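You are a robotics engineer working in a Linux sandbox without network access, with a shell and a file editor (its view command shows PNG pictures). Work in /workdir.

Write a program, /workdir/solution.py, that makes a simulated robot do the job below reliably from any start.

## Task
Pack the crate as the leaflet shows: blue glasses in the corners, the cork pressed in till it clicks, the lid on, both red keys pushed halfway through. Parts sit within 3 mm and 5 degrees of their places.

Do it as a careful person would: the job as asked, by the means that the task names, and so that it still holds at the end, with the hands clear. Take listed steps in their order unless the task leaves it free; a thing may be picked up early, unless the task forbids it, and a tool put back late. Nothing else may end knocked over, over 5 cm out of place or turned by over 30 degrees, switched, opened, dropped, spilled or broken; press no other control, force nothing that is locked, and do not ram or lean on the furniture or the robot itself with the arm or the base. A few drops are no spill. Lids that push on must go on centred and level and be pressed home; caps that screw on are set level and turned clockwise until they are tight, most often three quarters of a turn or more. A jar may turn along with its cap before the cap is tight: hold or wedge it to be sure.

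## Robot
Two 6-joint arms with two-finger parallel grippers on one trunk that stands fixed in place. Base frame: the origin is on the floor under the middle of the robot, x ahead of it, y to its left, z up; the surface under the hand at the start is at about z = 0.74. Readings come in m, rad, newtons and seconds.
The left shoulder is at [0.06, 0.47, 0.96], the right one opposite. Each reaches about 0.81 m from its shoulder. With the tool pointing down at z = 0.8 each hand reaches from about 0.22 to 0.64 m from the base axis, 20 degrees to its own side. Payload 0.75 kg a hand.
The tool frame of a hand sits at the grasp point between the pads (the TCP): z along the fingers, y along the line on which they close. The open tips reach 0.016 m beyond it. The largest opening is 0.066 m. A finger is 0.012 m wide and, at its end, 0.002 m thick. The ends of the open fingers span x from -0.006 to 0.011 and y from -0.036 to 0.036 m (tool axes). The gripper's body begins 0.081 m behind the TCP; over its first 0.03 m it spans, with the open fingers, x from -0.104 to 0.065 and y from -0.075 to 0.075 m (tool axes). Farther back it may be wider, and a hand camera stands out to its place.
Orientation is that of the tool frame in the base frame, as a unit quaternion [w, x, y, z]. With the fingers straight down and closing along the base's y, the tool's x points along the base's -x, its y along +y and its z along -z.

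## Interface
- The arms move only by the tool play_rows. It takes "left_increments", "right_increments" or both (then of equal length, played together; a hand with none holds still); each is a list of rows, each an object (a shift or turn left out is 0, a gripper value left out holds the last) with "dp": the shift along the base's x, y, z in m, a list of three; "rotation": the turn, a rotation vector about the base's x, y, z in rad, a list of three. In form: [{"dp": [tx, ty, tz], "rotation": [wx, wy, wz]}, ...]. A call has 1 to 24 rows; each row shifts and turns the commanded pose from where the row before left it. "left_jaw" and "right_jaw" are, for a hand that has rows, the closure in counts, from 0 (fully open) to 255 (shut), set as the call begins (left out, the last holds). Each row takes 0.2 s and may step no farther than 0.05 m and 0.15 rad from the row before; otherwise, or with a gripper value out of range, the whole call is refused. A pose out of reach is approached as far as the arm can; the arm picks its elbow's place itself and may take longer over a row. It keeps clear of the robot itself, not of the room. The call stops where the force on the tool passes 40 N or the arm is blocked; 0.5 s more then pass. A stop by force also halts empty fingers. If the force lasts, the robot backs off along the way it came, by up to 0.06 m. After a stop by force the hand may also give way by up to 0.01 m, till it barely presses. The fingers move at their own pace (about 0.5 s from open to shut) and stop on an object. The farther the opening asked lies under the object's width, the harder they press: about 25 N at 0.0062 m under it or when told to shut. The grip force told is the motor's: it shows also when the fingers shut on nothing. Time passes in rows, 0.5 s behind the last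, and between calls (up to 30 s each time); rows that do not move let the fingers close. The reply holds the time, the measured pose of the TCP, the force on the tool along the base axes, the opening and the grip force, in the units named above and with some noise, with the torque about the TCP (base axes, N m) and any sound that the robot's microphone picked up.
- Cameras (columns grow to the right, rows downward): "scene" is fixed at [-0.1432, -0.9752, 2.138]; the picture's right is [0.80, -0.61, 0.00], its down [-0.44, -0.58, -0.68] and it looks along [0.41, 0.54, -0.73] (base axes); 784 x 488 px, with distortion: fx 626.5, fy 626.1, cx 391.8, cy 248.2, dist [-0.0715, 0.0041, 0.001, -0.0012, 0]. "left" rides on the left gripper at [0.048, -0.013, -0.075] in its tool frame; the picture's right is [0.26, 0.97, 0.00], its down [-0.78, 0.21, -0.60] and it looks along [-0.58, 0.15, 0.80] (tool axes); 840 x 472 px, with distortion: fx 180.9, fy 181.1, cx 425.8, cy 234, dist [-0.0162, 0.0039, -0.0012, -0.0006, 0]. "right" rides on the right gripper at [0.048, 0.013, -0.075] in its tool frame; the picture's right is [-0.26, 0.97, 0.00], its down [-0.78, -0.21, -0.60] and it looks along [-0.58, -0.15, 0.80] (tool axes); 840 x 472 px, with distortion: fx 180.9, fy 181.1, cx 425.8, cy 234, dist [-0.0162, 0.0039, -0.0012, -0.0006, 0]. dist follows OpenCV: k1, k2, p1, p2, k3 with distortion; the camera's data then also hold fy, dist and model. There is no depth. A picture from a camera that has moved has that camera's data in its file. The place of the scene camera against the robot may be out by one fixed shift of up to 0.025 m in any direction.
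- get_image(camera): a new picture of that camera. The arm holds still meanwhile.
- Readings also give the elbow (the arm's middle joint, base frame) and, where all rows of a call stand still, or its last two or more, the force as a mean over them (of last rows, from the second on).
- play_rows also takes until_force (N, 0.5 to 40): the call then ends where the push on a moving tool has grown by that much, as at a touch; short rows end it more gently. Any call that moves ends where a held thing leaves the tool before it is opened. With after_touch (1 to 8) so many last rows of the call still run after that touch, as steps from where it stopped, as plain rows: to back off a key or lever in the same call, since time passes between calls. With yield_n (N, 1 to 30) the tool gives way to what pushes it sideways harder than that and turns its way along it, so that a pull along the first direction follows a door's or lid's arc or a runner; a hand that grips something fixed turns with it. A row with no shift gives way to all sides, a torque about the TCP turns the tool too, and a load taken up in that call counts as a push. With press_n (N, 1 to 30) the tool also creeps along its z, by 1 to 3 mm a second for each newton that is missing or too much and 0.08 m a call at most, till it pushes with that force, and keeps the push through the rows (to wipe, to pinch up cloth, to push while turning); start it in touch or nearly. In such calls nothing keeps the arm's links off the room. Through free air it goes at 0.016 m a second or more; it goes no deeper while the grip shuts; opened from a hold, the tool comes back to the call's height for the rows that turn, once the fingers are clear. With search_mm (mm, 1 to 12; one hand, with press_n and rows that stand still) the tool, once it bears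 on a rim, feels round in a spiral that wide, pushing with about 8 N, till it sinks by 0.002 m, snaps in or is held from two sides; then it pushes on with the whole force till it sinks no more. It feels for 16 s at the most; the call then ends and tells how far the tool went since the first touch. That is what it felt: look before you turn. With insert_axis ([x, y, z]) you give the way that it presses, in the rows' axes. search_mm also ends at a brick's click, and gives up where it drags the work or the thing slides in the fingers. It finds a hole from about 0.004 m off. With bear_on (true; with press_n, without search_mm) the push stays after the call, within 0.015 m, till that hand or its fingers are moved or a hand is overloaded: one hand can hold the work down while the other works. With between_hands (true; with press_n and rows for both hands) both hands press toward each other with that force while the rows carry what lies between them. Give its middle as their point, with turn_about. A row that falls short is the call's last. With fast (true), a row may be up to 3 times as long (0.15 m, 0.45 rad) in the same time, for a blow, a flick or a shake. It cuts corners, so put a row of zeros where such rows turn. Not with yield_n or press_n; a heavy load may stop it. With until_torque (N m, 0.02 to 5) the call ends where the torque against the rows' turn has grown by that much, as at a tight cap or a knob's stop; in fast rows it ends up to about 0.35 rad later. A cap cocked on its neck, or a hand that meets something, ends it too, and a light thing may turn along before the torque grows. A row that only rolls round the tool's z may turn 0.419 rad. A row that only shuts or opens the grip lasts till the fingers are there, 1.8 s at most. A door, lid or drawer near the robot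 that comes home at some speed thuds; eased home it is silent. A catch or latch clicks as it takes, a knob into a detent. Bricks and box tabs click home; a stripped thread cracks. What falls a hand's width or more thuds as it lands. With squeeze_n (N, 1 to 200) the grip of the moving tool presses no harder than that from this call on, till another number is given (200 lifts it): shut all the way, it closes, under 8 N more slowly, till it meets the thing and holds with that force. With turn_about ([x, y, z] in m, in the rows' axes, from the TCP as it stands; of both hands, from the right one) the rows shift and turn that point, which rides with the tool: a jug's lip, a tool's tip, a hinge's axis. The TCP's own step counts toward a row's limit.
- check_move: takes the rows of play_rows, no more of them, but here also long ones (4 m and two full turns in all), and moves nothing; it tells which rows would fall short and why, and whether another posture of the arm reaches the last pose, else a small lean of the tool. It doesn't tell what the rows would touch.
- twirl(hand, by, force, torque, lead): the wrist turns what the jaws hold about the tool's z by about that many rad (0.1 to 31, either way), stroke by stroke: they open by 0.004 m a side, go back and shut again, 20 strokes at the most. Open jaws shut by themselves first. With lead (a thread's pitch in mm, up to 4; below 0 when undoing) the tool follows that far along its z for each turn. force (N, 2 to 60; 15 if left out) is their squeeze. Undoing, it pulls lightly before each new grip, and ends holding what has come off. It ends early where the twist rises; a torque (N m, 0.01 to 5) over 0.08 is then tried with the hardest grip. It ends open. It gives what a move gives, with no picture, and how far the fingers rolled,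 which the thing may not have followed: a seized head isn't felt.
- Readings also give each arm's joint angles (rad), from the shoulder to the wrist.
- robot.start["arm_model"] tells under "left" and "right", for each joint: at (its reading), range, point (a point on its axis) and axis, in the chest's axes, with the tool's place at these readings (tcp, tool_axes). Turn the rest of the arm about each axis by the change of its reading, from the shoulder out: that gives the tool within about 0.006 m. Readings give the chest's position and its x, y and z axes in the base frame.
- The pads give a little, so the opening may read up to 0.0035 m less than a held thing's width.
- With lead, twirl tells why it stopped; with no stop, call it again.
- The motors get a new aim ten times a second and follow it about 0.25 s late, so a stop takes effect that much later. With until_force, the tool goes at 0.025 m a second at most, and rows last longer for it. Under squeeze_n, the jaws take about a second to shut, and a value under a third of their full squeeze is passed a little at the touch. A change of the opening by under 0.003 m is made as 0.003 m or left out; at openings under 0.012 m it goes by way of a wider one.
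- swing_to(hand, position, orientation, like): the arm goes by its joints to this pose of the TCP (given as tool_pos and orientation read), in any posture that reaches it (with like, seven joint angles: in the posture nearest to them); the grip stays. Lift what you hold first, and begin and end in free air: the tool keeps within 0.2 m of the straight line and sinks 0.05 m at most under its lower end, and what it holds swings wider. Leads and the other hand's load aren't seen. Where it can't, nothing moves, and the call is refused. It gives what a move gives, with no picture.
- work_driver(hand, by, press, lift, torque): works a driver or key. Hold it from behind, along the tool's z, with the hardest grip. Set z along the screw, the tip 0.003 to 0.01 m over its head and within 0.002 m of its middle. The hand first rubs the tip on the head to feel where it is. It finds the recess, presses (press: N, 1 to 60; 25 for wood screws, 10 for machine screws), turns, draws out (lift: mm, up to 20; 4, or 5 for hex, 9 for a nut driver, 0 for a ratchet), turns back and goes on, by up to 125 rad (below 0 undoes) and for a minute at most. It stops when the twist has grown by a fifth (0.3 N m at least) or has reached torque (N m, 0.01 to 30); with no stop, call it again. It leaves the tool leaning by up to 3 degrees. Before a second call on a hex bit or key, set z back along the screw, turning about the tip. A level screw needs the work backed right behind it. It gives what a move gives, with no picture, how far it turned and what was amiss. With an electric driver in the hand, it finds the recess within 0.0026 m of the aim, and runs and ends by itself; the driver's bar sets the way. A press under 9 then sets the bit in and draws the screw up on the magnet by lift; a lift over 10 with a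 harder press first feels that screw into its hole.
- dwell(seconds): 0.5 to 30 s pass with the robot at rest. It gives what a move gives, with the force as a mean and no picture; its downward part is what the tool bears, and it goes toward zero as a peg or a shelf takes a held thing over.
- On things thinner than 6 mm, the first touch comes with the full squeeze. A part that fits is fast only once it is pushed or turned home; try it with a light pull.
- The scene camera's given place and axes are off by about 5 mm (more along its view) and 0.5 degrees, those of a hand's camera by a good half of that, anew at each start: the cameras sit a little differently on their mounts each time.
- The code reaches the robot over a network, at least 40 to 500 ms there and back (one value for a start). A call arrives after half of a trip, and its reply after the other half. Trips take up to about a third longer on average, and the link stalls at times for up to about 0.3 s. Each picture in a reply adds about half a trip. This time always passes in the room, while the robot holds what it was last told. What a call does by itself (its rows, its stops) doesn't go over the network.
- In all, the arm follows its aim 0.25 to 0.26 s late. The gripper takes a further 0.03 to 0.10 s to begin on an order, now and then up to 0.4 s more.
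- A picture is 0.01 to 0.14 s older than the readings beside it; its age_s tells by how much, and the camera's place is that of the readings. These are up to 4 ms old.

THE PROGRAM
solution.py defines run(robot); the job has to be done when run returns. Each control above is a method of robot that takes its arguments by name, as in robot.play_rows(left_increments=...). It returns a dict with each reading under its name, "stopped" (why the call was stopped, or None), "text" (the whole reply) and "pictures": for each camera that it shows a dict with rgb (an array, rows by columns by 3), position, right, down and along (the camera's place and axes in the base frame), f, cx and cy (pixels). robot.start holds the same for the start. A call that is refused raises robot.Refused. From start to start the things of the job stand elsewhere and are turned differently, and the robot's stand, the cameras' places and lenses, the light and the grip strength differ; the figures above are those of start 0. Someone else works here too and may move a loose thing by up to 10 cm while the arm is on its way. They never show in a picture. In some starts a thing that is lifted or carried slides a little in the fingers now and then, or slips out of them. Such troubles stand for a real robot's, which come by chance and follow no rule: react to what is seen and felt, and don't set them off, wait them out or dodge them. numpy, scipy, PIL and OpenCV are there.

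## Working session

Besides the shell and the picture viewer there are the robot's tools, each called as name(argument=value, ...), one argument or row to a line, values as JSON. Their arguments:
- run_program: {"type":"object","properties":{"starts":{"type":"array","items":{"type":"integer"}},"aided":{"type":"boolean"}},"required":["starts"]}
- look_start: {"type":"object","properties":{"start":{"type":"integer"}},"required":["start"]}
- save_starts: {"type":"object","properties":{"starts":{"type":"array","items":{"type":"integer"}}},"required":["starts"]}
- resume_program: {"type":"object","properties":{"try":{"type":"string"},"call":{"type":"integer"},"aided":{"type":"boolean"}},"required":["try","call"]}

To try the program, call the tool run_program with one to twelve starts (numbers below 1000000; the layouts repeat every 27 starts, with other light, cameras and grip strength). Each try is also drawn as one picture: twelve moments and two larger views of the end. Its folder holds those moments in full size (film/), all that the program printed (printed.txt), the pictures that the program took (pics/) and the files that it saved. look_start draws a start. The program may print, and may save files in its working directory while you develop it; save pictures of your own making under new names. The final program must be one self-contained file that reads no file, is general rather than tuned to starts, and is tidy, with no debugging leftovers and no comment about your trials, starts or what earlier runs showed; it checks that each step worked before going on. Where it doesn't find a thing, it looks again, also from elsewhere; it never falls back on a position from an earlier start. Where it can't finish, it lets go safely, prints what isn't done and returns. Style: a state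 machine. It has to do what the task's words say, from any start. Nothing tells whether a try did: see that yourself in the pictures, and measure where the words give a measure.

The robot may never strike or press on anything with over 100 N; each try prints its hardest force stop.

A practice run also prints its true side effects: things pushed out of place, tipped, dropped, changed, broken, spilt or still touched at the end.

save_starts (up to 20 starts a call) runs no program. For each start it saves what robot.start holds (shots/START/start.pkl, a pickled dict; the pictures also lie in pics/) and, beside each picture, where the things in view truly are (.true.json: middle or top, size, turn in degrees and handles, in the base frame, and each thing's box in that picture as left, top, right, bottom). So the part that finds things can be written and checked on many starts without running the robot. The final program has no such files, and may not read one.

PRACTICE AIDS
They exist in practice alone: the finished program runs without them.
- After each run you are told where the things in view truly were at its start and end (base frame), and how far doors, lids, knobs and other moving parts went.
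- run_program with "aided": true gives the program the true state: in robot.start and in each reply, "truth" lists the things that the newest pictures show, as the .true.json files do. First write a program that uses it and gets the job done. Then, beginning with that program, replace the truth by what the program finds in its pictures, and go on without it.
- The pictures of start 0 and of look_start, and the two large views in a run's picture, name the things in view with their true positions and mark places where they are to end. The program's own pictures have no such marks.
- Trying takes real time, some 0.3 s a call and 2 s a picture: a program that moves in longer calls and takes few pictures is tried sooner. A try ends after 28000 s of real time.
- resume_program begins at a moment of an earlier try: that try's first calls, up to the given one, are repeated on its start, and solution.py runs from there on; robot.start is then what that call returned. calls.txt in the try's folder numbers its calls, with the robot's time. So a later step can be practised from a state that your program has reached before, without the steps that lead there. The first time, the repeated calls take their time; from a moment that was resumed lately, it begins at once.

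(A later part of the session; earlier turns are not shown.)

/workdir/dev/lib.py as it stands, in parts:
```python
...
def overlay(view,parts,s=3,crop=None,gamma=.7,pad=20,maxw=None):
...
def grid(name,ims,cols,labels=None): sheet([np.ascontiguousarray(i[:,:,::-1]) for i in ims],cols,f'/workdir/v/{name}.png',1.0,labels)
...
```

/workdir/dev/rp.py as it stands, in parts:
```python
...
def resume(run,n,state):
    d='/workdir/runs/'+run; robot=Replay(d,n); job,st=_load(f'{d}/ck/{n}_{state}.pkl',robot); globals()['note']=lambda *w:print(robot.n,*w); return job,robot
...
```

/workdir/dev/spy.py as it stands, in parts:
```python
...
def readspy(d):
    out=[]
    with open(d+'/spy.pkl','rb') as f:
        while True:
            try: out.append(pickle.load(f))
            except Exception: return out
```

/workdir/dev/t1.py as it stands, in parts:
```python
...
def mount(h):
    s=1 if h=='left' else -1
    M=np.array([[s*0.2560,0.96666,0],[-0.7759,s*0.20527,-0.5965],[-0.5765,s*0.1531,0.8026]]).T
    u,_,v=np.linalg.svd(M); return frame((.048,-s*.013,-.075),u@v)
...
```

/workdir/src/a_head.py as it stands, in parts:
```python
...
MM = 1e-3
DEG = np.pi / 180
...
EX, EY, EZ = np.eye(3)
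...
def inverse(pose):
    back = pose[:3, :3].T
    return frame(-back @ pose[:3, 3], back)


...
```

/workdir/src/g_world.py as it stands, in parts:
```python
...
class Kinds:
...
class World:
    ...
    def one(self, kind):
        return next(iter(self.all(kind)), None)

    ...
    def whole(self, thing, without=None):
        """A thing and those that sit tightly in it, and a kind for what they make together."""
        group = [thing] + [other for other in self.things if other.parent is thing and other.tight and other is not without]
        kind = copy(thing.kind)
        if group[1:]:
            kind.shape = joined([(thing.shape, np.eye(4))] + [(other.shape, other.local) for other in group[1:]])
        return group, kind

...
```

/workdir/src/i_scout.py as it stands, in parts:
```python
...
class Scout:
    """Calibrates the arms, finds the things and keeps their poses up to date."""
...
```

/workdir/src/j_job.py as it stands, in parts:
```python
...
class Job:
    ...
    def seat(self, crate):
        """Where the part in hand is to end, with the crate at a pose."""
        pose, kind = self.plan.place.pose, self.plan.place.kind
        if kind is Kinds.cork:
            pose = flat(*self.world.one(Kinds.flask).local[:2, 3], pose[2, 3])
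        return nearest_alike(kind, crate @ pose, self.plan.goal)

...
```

```bash
cd /workdir/dev && sed -n '1,12p' ../runs/018_start60/log.txt | cut -c1-200; awk '$1>=151 && $1<=200' ../runs/018_start60/log.txt | cut -c1-230; awk '$1>=227 && $1<=252' ../runs/018_start60/log.txt | cut -c1-230; cat pics.py
```

```text
  10   4   18 crate left [80.3 80.3 55.7 45.1 35.1 34.5 36.8 31.0]
  10   4   18 sight 0.8 [0.0 0.0 0.0] [0.0 -0.0 -0.0]
  12   5   23 sight 0.78 [-0.8 -0.4 0.8] [-0.3 0.3 -0.1]
  14   6   29 sight 0.77 [-0.1 0.7 0.1] [-0.1 0.0 0.1]
  16   7   33 sight 0.75 [0.2 0.6 -0.5] [-0.3 -0.3 -0.1]
  18   8   39 sight 0.78 [-0.3 -1.6 0.2] [0.0 0.2 -0.2]
  27  12   58 crate right [55.2 55.0 48.3 48.2 48.1 45.5 43.5 24.8]
  27  12   58 trouble: the crate is not in sight
  36  16   78 crate left [50.6 49.5 47.8 45.4 42.1 34.5 29.9 27.7]
  36  16   78 trouble: the crate is not in sight
  44  20   94 crate left [75.5 75.3 55.7 55.3 47.6 38.1 31.4 29.9]
  44  20   94 sight 0.75 [0.0 0.0 0.0] [0.0 -0.0 -0.0]
 151  47  318   track lid 0.71 tint 0.99 333 [-2.3 -0.5 0.9] [0.9 0.4 0.1]
 151  47  318   track blue glass 0.62 0.48 tint 0.75 179 [-1.5 0.9 2.5] [0.1 -0.6 0.0]
 151  47  318   track blue glass 0.67 0.5 tint 0.97 99 [-1.7 -1.3 0.4] [-0.1 0.4 -0.0]
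 151  47  318   track blue glass 0.62 0.4 tint 1.0 74 [-0.3 -1.5 -0.3] [0.2 -0.7 -0.0]
 151  47  318   track orange glass 0.54 0.44 tint 0.53 123 [-1.6 -2.2 3.3] [-1.0 -0.5 0.0]
 151  47  318   track orange glass 0.71 0.41 tint 0.63 94 [-1.7 -1.2 -0.8] [0.6 0.6 -0.0]
 151  47  318   track orange glass 0.62 0.39 tint 0.96 63 [-0.2 -1.7 -0.7] [-0.6 0.3 -0.0]
 151  47  318   track orange glass 0.56 0.29 tint 0.96 84 [-1.0 -2.7 -0.9] [-0.1 0.2 -0.0]
 151  47  318 found blue glass 0.68 0.68 [589.8 -181.4 781.4] 0
 151  47  318 take blue glass right 1.1 [589.8 -181.4 781.4] lean 20 stretch 0.565 to [365.2 56.0 747.5]
 154  48  326   track blue glass 0.75 0.45 tint 0.68 105 [1.6 -0.3 -3.3] [0.6 -0.0 -0.0]
 156  49  328   track blue glass 0.71 0.45 tint 0.73 265 [0.1 0.1 -0.2] [0.1 -0.2 0.0]
 159  49  333   shut [-0.4 1.0 1.0 -0.2 -0.3 -0.1] opening 39.7 [-0.4 0.8 3.7]
 162  49  342   watcher False [388.2 449.6 982.6] [0.2 -0.0 -1.0]
 163  50  342   compare 55/195 74/239 [-1.3 -0.5 2.9 2.1 -3.9 -0.6] [0.4 0.6 0.2 -0.0 -0.2 0.1] [0.0 0.0 0.0 0.0 0.0 0.0]
 166  51  346   compare 56/197 77/275 [0.5 0.0 -2.0 -0.7 -0.2 0.2] [-0.5 -0.1 0.5 -0.0 -0.1 -0.1] [0.0 0.0 0.0 0.0 0.0 0.0]
 171  51  354   seated [0.2 0.5 -0.4 0.8 -0.3 0.1] [1.1 2.5 1.7] 39.7
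 174  52  357   compare 64/160 78/352 [-5.1 -1.7 -0.2 0.0 -0.3 0.1] [-0.1 0.0 0.8 -0.1 -0.2 0.0] [0.0 0.0 0.0 0.0 0.0 0.0]
 174  52  357   check blue glass True [-4.9 -1.2 -1.1 0.1 -0.2 -0.0]
 174  52  357   TRUE blue cordial glass [50.0 53.0 43.0] yaw 75.0 tilt 0 crate [3.5 1.4 0.1]
 174  52  357 take blue glass left 2.6 [360.6 55.3 781.4] lean 10 stretch 0.487 to [365.4 56.5 747.5]
 179  53  371   track blue glass 0.62 tint 0.68 104 [1.4 -2.1 0.5] [-0.8 -1.0 -0.0]
 181  54  373   track blue glass 0.61 tint 0.72 255 [-0.2 0.2 -0.1] [0.3 0.1 0.0]
 185  54  379   shut [-1.5 0.1 -0.5 0.0 -0.4 0.1] opening 39.4 [0.9 -0.9 7.4]
 189  54  390   watcher False [390.0 -448.5 981.7] [0.2 0.0 -1.0]
 190  55  390   compare 63/180 76/284 [0.2 -0.5 -0.5 1.1 1.2 -0.0] [0.9 -0.8 0.9 -0.2 -0.2 -0.1] [0.0 0.0 0.0 0.0 0.0 0.0]
 193  56  395   compare 61/176 77/315 [0.4 -0.1 -0.2 0.2 0.3 -0.0] [-0.6 -0.0 0.5 -0.1 -0.2 0.1] [0.0 0.0 0.0 0.0 0.0 0.0]
 197  56  400   seated [-0.5 0.5 -0.6 0.1 0.3 -0.3] [0.0 0.5 -0.6] 39.4
 200  57  404   compare 67/151 74/360 [0.9 0.0 -0.3 0.9 0.0 -0.2] [-0.1 0.1 0.6 -0.0 -0.3 -0.1] [0.0 0.0 0.0 0.0 0.0 0.0]
 200  57  404   check blue glass True [0.4 0.5 -1.1 1.0 0.3 -0.0]
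 200  57  404   TRUE blue cordial glass [55.0 55.0 43.0] yaw -1.0 tilt 0 crate [3.4 0.4 -0.0]
 200  57  404 take blue glass right 0.9 [591.0 -246.0 779.7] lean 22 stretch 0.524 to [256.4 55.4 747.5]
 227  61  453   track lid 0.71 tint 0.99 291 [-0.0 0.3 -0.3] [-0.3 -0.1 -0.1]
 227  61  453   track blue glass 0.55 0.53 tint 0.99 88 [0.3 -0.9 -1.5] [0.0 0.2 -0.0]
 227  61  453   track blue glass 0.6 0.43 tint 1.0 77 [-0.1 -1.3 -0.9] [-0.1 0.5 0.0]
 227  61  453   track orange glass 0.6 0.37 tint 0.51 236 [0.6 1.5 0.9] [1.3 0.1 0.0]
 227  61  453   track orange glass 0.69 0.44 tint 0.87 92 [-0.1 0.9 0.8] [0.1 -0.1 -0.0]
 227  61  453   track orange glass 0.54 0.38 tint 0.99 69 [-0.1 -0.2 -0.7] [-0.2 0.1 -0.0]
 227  61  453   track orange glass 0.49 0.45 tint 0.98 82 [0.2 -1.6 -2.3] [-0.1 0.2 -0.0]
 227  61  453 found blue glass 0.57 0.9 [535.3 10.7 763.0] 102
 227  61  453 take blue glass right 0.9 [592.7 -314.7 777.3] lean 20 stretch 0.502 to [256.4 55.4 747.5]
 230  62  464   track blue glass 0.77 0.44 tint 0.7 107 [-2.3 1.3 1.3] [0.8 0.7 -0.0]
 232  63  467   track blue glass 0.71 0.37 tint 0.76 266 [0.3 0.3 -0.5] [0.2 -0.3 -0.0]
 237  63  475   shut [-0.6 1.2 0.0 -0.3 0.1 0.3] opening 39.7 [-3.3 -0.8 2.6]
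 241  63  486   watcher False [388.6 451.9 982.3] [0.2 0.0 -1.0]
 242  64  486   compare 67/204 78/223 [1.6 0.1 -0.3 -0.6 -0.4 -0.1] [-3.9 0.1 -0.0 0.1 0.2 0.1] [0.0 0.0 0.0 0.0 0.0 0.0]
 245  65  491   compare 65/204 73/214 [-0.1 0.1 0.0 -0.2 -0.0 -0.0] [0.9 -0.1 1.1 -0.4 0.4 0.2] [0.0 0.0 0.0 0.0 0.0 0.0]
 249  65  497   seated [-0.9 0.2 -1.2 0.2 -0.1 0.1] [0.3 -0.9 4.6] 39.7
 252  66  501   compare 63/162 76/259 [-3.1 0.1 -0.0 -0.2 0.0 -0.2] [0.4 0.6 1.0 -0.4 0.4 -0.1] [0.0 0.0 0.0 0.0 0.0 0.0]
 252  66  501   check blue glass True [-4.3 -0.1 -1.0 0.2 -0.3 0.0]
 252  66  501   TRUE blue cordial glass [-60.0 54.0 43.0] yaw -16.0 tilt 0 crate [-0.2 0.2 0.2]
 252  66  501 take blue glass left 3.0 [248.3 54.9 781.5] lean 0 stretch 0.463 to [252.6 55.0 747.5]
"""python pics.py run cols crop(x0,y0,x1,y1) scale n...  (n = picture count as in the log)"""
from lib import *
import sys
def picpath(d,n): return [p for p in sorted(glob.glob(d+'/pics/*.png'),key=lambda p:int(os.path.basename(p).split('_')[0])) if not os.path.basename(p).startswith('000')][n-1]
if __name__=='__main__':
    d=glob.glob('/workdir/runs/'+sys.argv[1])[-1]; c=eval(sys.argv[3]); ns=list(map(int,sys.argv[5:]))
    grid('a',[zoom(loadview(picpath(d,n)).colour.clip(0,1)*255,*c,float(sys.argv[4]),.75,0) for n in ns],int(sys.argv[2]),[str(n) for n in ns])
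```

```bash
cd /workdir/dev && python pics.py 018_start63 3 300,120,560,330 2 43 44 45 47 48 56
```

```text
(no output)
```

View /workdir/v/a.png

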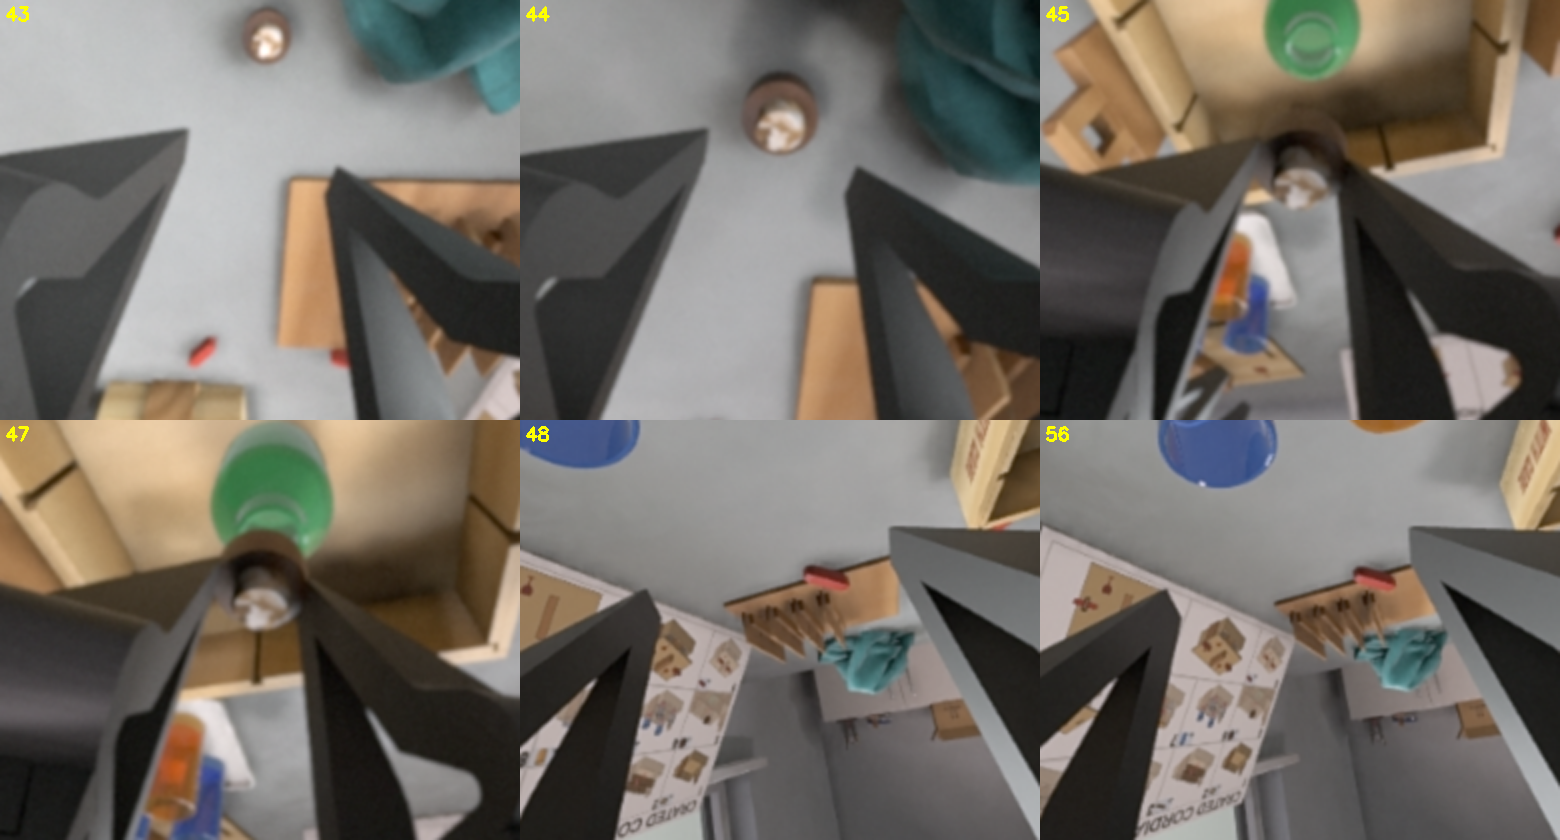

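```bash
cd /workdir/dev && cat > r1.py <<'EOF'
"""tool motion at the release of glasses"""
from rp import *
import sys,re
np.set_printoptions(precision=1,suppress=True,linewidth=200)
for d in sorted(sum((glob.glob('/workdir/runs/'+a) for a in sys.argv[1:]),[])):
    if not os.path.exists(d+'/log.txt'): continue
    L=readspy(d); lines=open(d+'/log.txt').read().split('\n'); print(d)
    for i,l in enumerate(lines):
        if 'check' in l and 'glass True' in l and 'seated' in lines[i-2]:
            n=int(lines[i-2][:4]); k=L[n+1][1]; h='left' if 'left_increments' in k else 'right'
            P=[np.array(L[j][2][h+'_tool_pos']) for j in (n,n+1,n+2)]; R=Rotation.from_quat(np.roll(L[n][2][h+'_orientation'],-1)).as_matrix()
            A=np.array([np.cross(R[:,1],EZ),R[:,1],EZ]); miss=np.array(re.findall(r'-?\d+\.\d',l)[:3],float); seat=np.array(re.findall(r'-?\d+\.\d',lines[i-2])[:6],float)
            print(h[0],n,(P[0]/MM)[:2].round(),'lean %.0f'%(np.arccos(-R[2,2])/DEG),'roll %.0f'%(L[n][2][h+'_joint angles'][6]/DEG),'open',A@(P[1]-P[0])/MM,'rise',A@(P[2]-P[1])/MM,'miss',(A@miss)[:2],'seated',A@seat[:3],'w %.1f'%(L[n+1][2][h+'_grip_width']/MM),'F',A@L[n][2][h+'_force'])
EOF
python r1.py '018_start6[01]' '017_start4[23]'
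```

```text
/workdir/runs/017_start42
r 398 [366.  52.] lean 20 roll -37 open [ 0.2 -0.2 -0.4] rise [-0.1 -0.2 29.1] miss [ 1.3 -0.5] seated [ 0.   0.9 -0.4] w 48.4 F [-1.  0.  5.]
r 423 [257.  51.] lean 9 roll 31 open [-0.2 -0.4 -0.5] rise [ 0.6  2.3 31. ] miss [-0.1 -0.7] seated [-0.5  0.3  0.2] w 47.8 F [-1.9 -0.7 -0.5]
r 448 [367. -57.] lean 2 roll 10 open [ 0.4 -0.1 -0.4] rise [ 1.3  1.2 31.2] miss [0.4 0.5] seated [-0.8  0.4  0.1] w 47.8 F [-2.5 -0.2  0.3]
r 473 [256. -55.] lean 2 roll -23 open [-0.   0.1 -0.3] rise [ 1.3  1.4 30.5] miss [ 0.7 -1.5] seated [-0.6 -0.1  0.3] w 48.4 F [-1.2  0.2  7.6]
r 498 [310.  52.] lean 20 roll -81 open [-0.2  0.3  0. ] rise [ 0.3 -0.9 30.3] miss [-0.6 -1.6] seated [-0.4  0.9  0.1] w 48.1 F [-0.4  1.1  1.4]
r 530 [364.  -4.] lean 10 roll -35 open [ 0.  -0.1 -0.1] rise [ 0.4 -0.3 31.6] miss [-1.5  0.3] seated [-1.9  1.9 -0.8] w 48.5 F [-0.4  1.2  4. ]
r 558 [310. -61.] lean 19 roll 123 open [-1.4 -0.5 -0.9] rise [-1.4  1.4 31.4] miss [-0.1  2. ] seated [0.7 1.7 0.5] w 47.8 F [ 0.3 -0.5  5.2]
r 584 [256.   0.] lean 2 roll -20 open [ 0.5 -0.2 -0.3] rise [ 1.6  1.2 30.5] miss [-1.5 -0.9] seated [-0.7  0.7  0.4] w 48.4 F [-0.3  0.5  7. ]
/workdir/runs/017_start43
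r 329 [355.  50.] lean 18 roll -35 open [-0.3  0.1 -0.5] rise [ 0.1 -0.7 31.4] miss [-1.3  0.4] seated [-0.3 -0.6  0.4] w 48.0 F [-0.   0.3  0.5]
r 352 [249.  52.] lean 10 roll 34 open [ 0.2  0.1 -0.3] rise [ 1.5 -0.8 34. ] miss [ 0.  -0.6] seated [ 0.5 -0.5  0.8] w 47.6 F [-0.5 -1.4 -0.8]
r 385 [363. -58.] lean 2 roll 59 open [-2.  -0.4 -3.1] rise [-0.1  0.5 30.4] miss [-0.2  0.6] seated [0.7 0.5 1.3] w 48.4 F [2.4 0.7 9.1]
r 411 [250. -57.] lean 3 roll -19 open [ 0.1  0.6 -0.5] rise [ 1.4 -2.8 31.6] miss [-1.9  0.3] seated [-0.2 -0.5 -0.2] w 48.4 F [-2.   0.6  3.9]
r 459 [299.  50.] lean 17 roll -77 open [ 0.3 -0.3  0.2] rise [ 1.1  0.1 31.8] miss [-0.   1.5] seated [ 0.7 -0.3  0.7] w 47.6 F [-2.   4.  -0.1]
r 484 [358.   0.] lean 7 roll -32 open [0.8 0.1 0.5] rise [ 1.3 -1.2 31.1] miss [ 0.5 -0.5] seated [ 1.4 -1.3  0.5] w 47.6 F [-3.7  2.3 -0.1]
r 508 [308. -59.] lean 22 roll 126 open [ 0.2 -0.5 -1.3] rise [-1.2  3.1 31.2] miss [ 2.9 -0.2] seated [ 1.5 -1.   0.5] w 47.6 F [ 0.9 -1.   3. ]
r 578 [297. -60.] lean 29 roll -68 open [-0.6 -0.3 -0.7] rise [-2.1 -0.8 29. ] miss [-3.1  0.1] seated [ 0.  -1.1  0.5] w 48.0 F [-0.4  0.8  0.1]
r 646 [296. -51.] lean 28 roll -65 open [-2.3  0.7 -5. ] rise [-0.7  0.4 28.6] miss [1.  0.4] seated [ 1.6 -1.1  1.1] w 47.6 F [ 1.3  1.2 10. ]
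r 673 [250.  -2.] lean 3 roll -16 open [-0.2 -0.2 -1.2] rise [-0.5 -0.9 29.6] miss [-0.3 -0.3] seated [ 1.1 -1.   0.3] w 48.4 F [-2.6  1.4  4.7]
l 709 [307. -52.] lean 20 roll 28 open [-0.3  0.4 -0.6] rise [ 1.7  1.6 35.7] miss [ 1.  -0.2] seated [ 0.8 -0.3  0.6] w 48.0 F [0.2 0.6 2.8]
r 765 [251. -59.] lean 11 roll 31 open [-0.3 -0.7 -0.5] rise [ 0.6  0.7 30.5] miss [-0.7 -1.2] seated [ 0.4 -1.3 -0.2] w 48.4 F [1.3 0.1 0.8]
/workdir/runs/018_start60
r 171 [357.  62.] lean 19 roll 21 open [ 0.1 -0.6 -0.3] rise [ 1.3  2.3 33.1] miss [-4.4  2.5] seated [ 0.5  0.2 -0.4] w 47.8 F [2.5 1.1 1.7]
l 197 [366.  63.] lean 15 roll -94 open [ 0.1  0.5 -0.4] rise [ 0.4 -1.5 31.2] miss [-0.6 -0. ] seated [-0.  -0.7 -0.6] w 47.3 F [-0.4 -0.3 -0.6]
r 249 [244.  62.] lean 20 roll -78 open [ 0.4  0.  -0.1] rise [-0.2 -2.  30.5] miss [2.8 3.3] seated [ 0.8  0.6 -1.2] w 47.6 F [-0.9  0.2  4.6]
l 282 [255.  66.] lean 3 roll -85 open [-0.1 -0.  -0.2] rise [ 0.7 -1.4 30.8] miss [-0.3  0.9] seated [ 0.3  0.3 -0.5] w 47.8 F [0.  0.6 0.4]
r 309 [356. -45.] lean 11 roll -88 open [ 0.  -0.   0.1] rise [ 0.3 -2.2 31.9] miss [2.6 1.2] seated [-0.  -1.5  0. ] w 48.1 F [-1.1  3.1  0.1]
r 337 [356. -46.] lean 11 roll -88 open [-0.2  0.8  0.2] rise [-0.8 -2.4 32. ] miss [2.  0.8] seated [-0.2 -1.8 -0.1] w 47.6 F [-0.5  0.7  0.5]
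/workdir/runs/018_start61
r 195 [367.  58.] lean 21 roll 20 open [ 0.   0.2 -0.3] rise [ 1.4 -1.5 28.7] miss [0.3 0.5] seated [-0.6 -0.  -0.3] w 48.1 F [-6.6 -0.9  1.1]
r 220 [255.  54.] lean 17 roll -82 open [-0.1  0.3 -0.2] rise [-0.3 -2.8 31.4] miss [1.5 0.4] seated [-0.5  0.4  0.1] w 48.1 F [-0.1 -1.3  1.1]
r 270 [315.  56.] lean 18 roll 23 open [-0.8  1.6 -0.5] rise [-0.3  0.  33. ] miss [-2.5  1.5] seated [-0.6 -1.5 -0.5] w 47.9 F [-1.6 -1.8  5.1]
r 300 [309.  56.] lean 29 roll -51 open [-0.2  0.1 -0.5] rise [ 1.  -2.1 32.2] miss [2.  0.3] seated [ 0.4 -0.2 -0.5] w 47.8 F [ 0.8 -1.3  0.4]
r 326 [371.   2.] lean 10 roll 13 open [-0.  -0.4 -0.5] rise [ 0.1 -1.1 29.6] miss [0.1 0. ] seated [-0.8 -0.6 -0.1] w 47.6 F [1.3 0.1 0.1]
```

```bash
cd /workdir/dev && cat > r2.py <<'EOF'
from rp import *
import rp,sys
np.set_printoptions(precision=1,suppress=True,linewidth=200)
ims=[]
cmp0=Scout.compare
def compare(self,thing,views,pivot,spread):
    r=cmp0(self,thing,views,pivot,spread); v=views[0]; b=inverse(v.pose); crate=self.world.one(Kinds.crate)
    if r is not None:
        tp=thing.pose if thing.parent in self.arms else r@thing.local
        a,c=(thing.shape,b@tp),(self.world.whole(crate,thing)[1].shape,b@r)
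        ims.append(overlay(v,[(*a,[c]),(*c,[a])],s=2,crop=(270,20,590,300)))
        print('rel',(inverse(r)@tp)[:3,3]/MM,(inverse(r)@tp)[:3,2]/DEG,'local',thing.local[:3,3]/MM,thing.local[:3,2]/DEG)
    return r
Scout.compare=compare
run=sys.argv[1]
for n in map(int,sys.argv[2:]):
    job,robot=resume(run,n,'carry'); st=job.carry
    while st.__name__!='choose': st=st()
    print([ (a.hand,a.errors[:6]/DEG,a.errors[6:]/MM,a.mount[:3,3]/MM) for a in job.arms])
grid('a',ims,3)
EOF
ls ../runs/018_start60/ck | grep carry | tr '\n' ' '; python r2.py 018_start60 160 238
```

```text
140_carry.pkl 160_carry.pkl 187_carry.pkl 215_carry.pkl 238_carry.pkl 270_carry.pkl 299_carry.pkl 324_carry.pkl   watcher False [388.2 449.6 982.6] [ 0.2 -0.  -1. ]
  compare 55/195 74/239 [-1.3 -0.5  2.9  2.1 -3.9 -0.6] [ 0.4  0.6  0.2 -0.  -0.2  0.1] [0. 0. 0. 0. 0. 0.]
rel [ 58.8  57.8 129.8] [-3.7 -1.  57.2] local [16.9 -2.4 63.9] [-15.6   2.1 -55.1]
  compare 56/197 77/275 [ 0.5  0.  -2.  -0.7 -0.2  0.2] [-0.5 -0.1  0.5 -0.  -0.1 -0.1] [0. 0. 0. 0. 0. 0.]
rel [53.5 56.9 20.1] [ 0.3 -0.9 57.3] local [17.1 -1.7 62. ] [-15.4   1.4 -55.2]
  seated [ 0.2  0.5 -0.4  0.8 -0.3  0.1] [1.1 2.5 1.7] 39.7
  compare 64/160 78/352 [-5.1 -1.7 -0.2  0.  -0.3  0.1] [-0.1  0.   0.8 -0.1 -0.2  0. ] [0. 0. 0. 0. 0. 0.]
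rel [50.2 53.9  6.4] [-0.2 -0.1 57.3] local [50.2 53.9  6.4] [-0.2 -0.1 57.3]
  check blue glass True [-4.9 -1.2 -1.1  0.1 -0.2 -0. ]
[('left', array([-1.5,  0.7, -1. ,  4.5, -2.7, -1.2]), array([-9.6, -1.7, -1.2]), array([ 49. , -10.1, -77.7])), ('right', array([-0.2,  0.1,  0.1,  0.3,  2.1, -2.2]), array([ 9.6,  1.7, -0.2]), array([ 42.4,  11.8, -68. ]))]
  watcher False [388.6 451.9 982.3] [ 0.2  0.  -1. ]
  compare 67/204 78/223 [ 1.6  0.1 -0.3 -0.6 -0.4 -0.1] [-3.9  0.1 -0.   0.1  0.2  0.1] [0. 0. 0. 0. 0. 0.]
rel [-54.2  54.7 133.8] [ 0.4  0.4 57.3] local [22.9  0.5 58.8] [-19.3  -0.5 -53.9]
  compare 65/204 73/214 [-0.1  0.1  0.  -0.2 -0.  -0. ] [ 0.9 -0.1  1.1 -0.4  0.4  0.2] [0. 0. 0. 0. 0. 0.]
rel [-58.   56.1  17.3] [ 0.2 -0.4 57.3] local [22.8  0.7 58.9] [-19.3  -0.7 -53.9]
  seated [-0.9  0.2 -1.2  0.2 -0.1  0.1] [ 0.3 -0.9  4.6] 39.7
  compare 63/162 76/259 [-3.1  0.1 -0.  -0.2  0.  -0.2] [ 0.4  0.6  1.  -0.4  0.4 -0.1] [0. 0. 0. 0. 0. 0.]
rel [-59.1  55.    6.5] [-0.3 -0.2 57.3] local [-59.1  55.    6.5] [-0.3 -0.2 57.3]
  check blue glass True [-4.3 -0.1 -1.   0.2 -0.3  0. ]
[('left', array([-1.5,  0.7, -1. ,  4.5, -2.7, -1.2]), array([-9.6, -1.7, -1.2]), array([ 49. , -10.1, -77.7])), ('right', array([-0.2,  0.1,  0.1,  0.3,  2.1, -2.2]), array([ 9.6,  1.7, -0.2]), array([ 42.4,  11.8, -68. ]))]
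```

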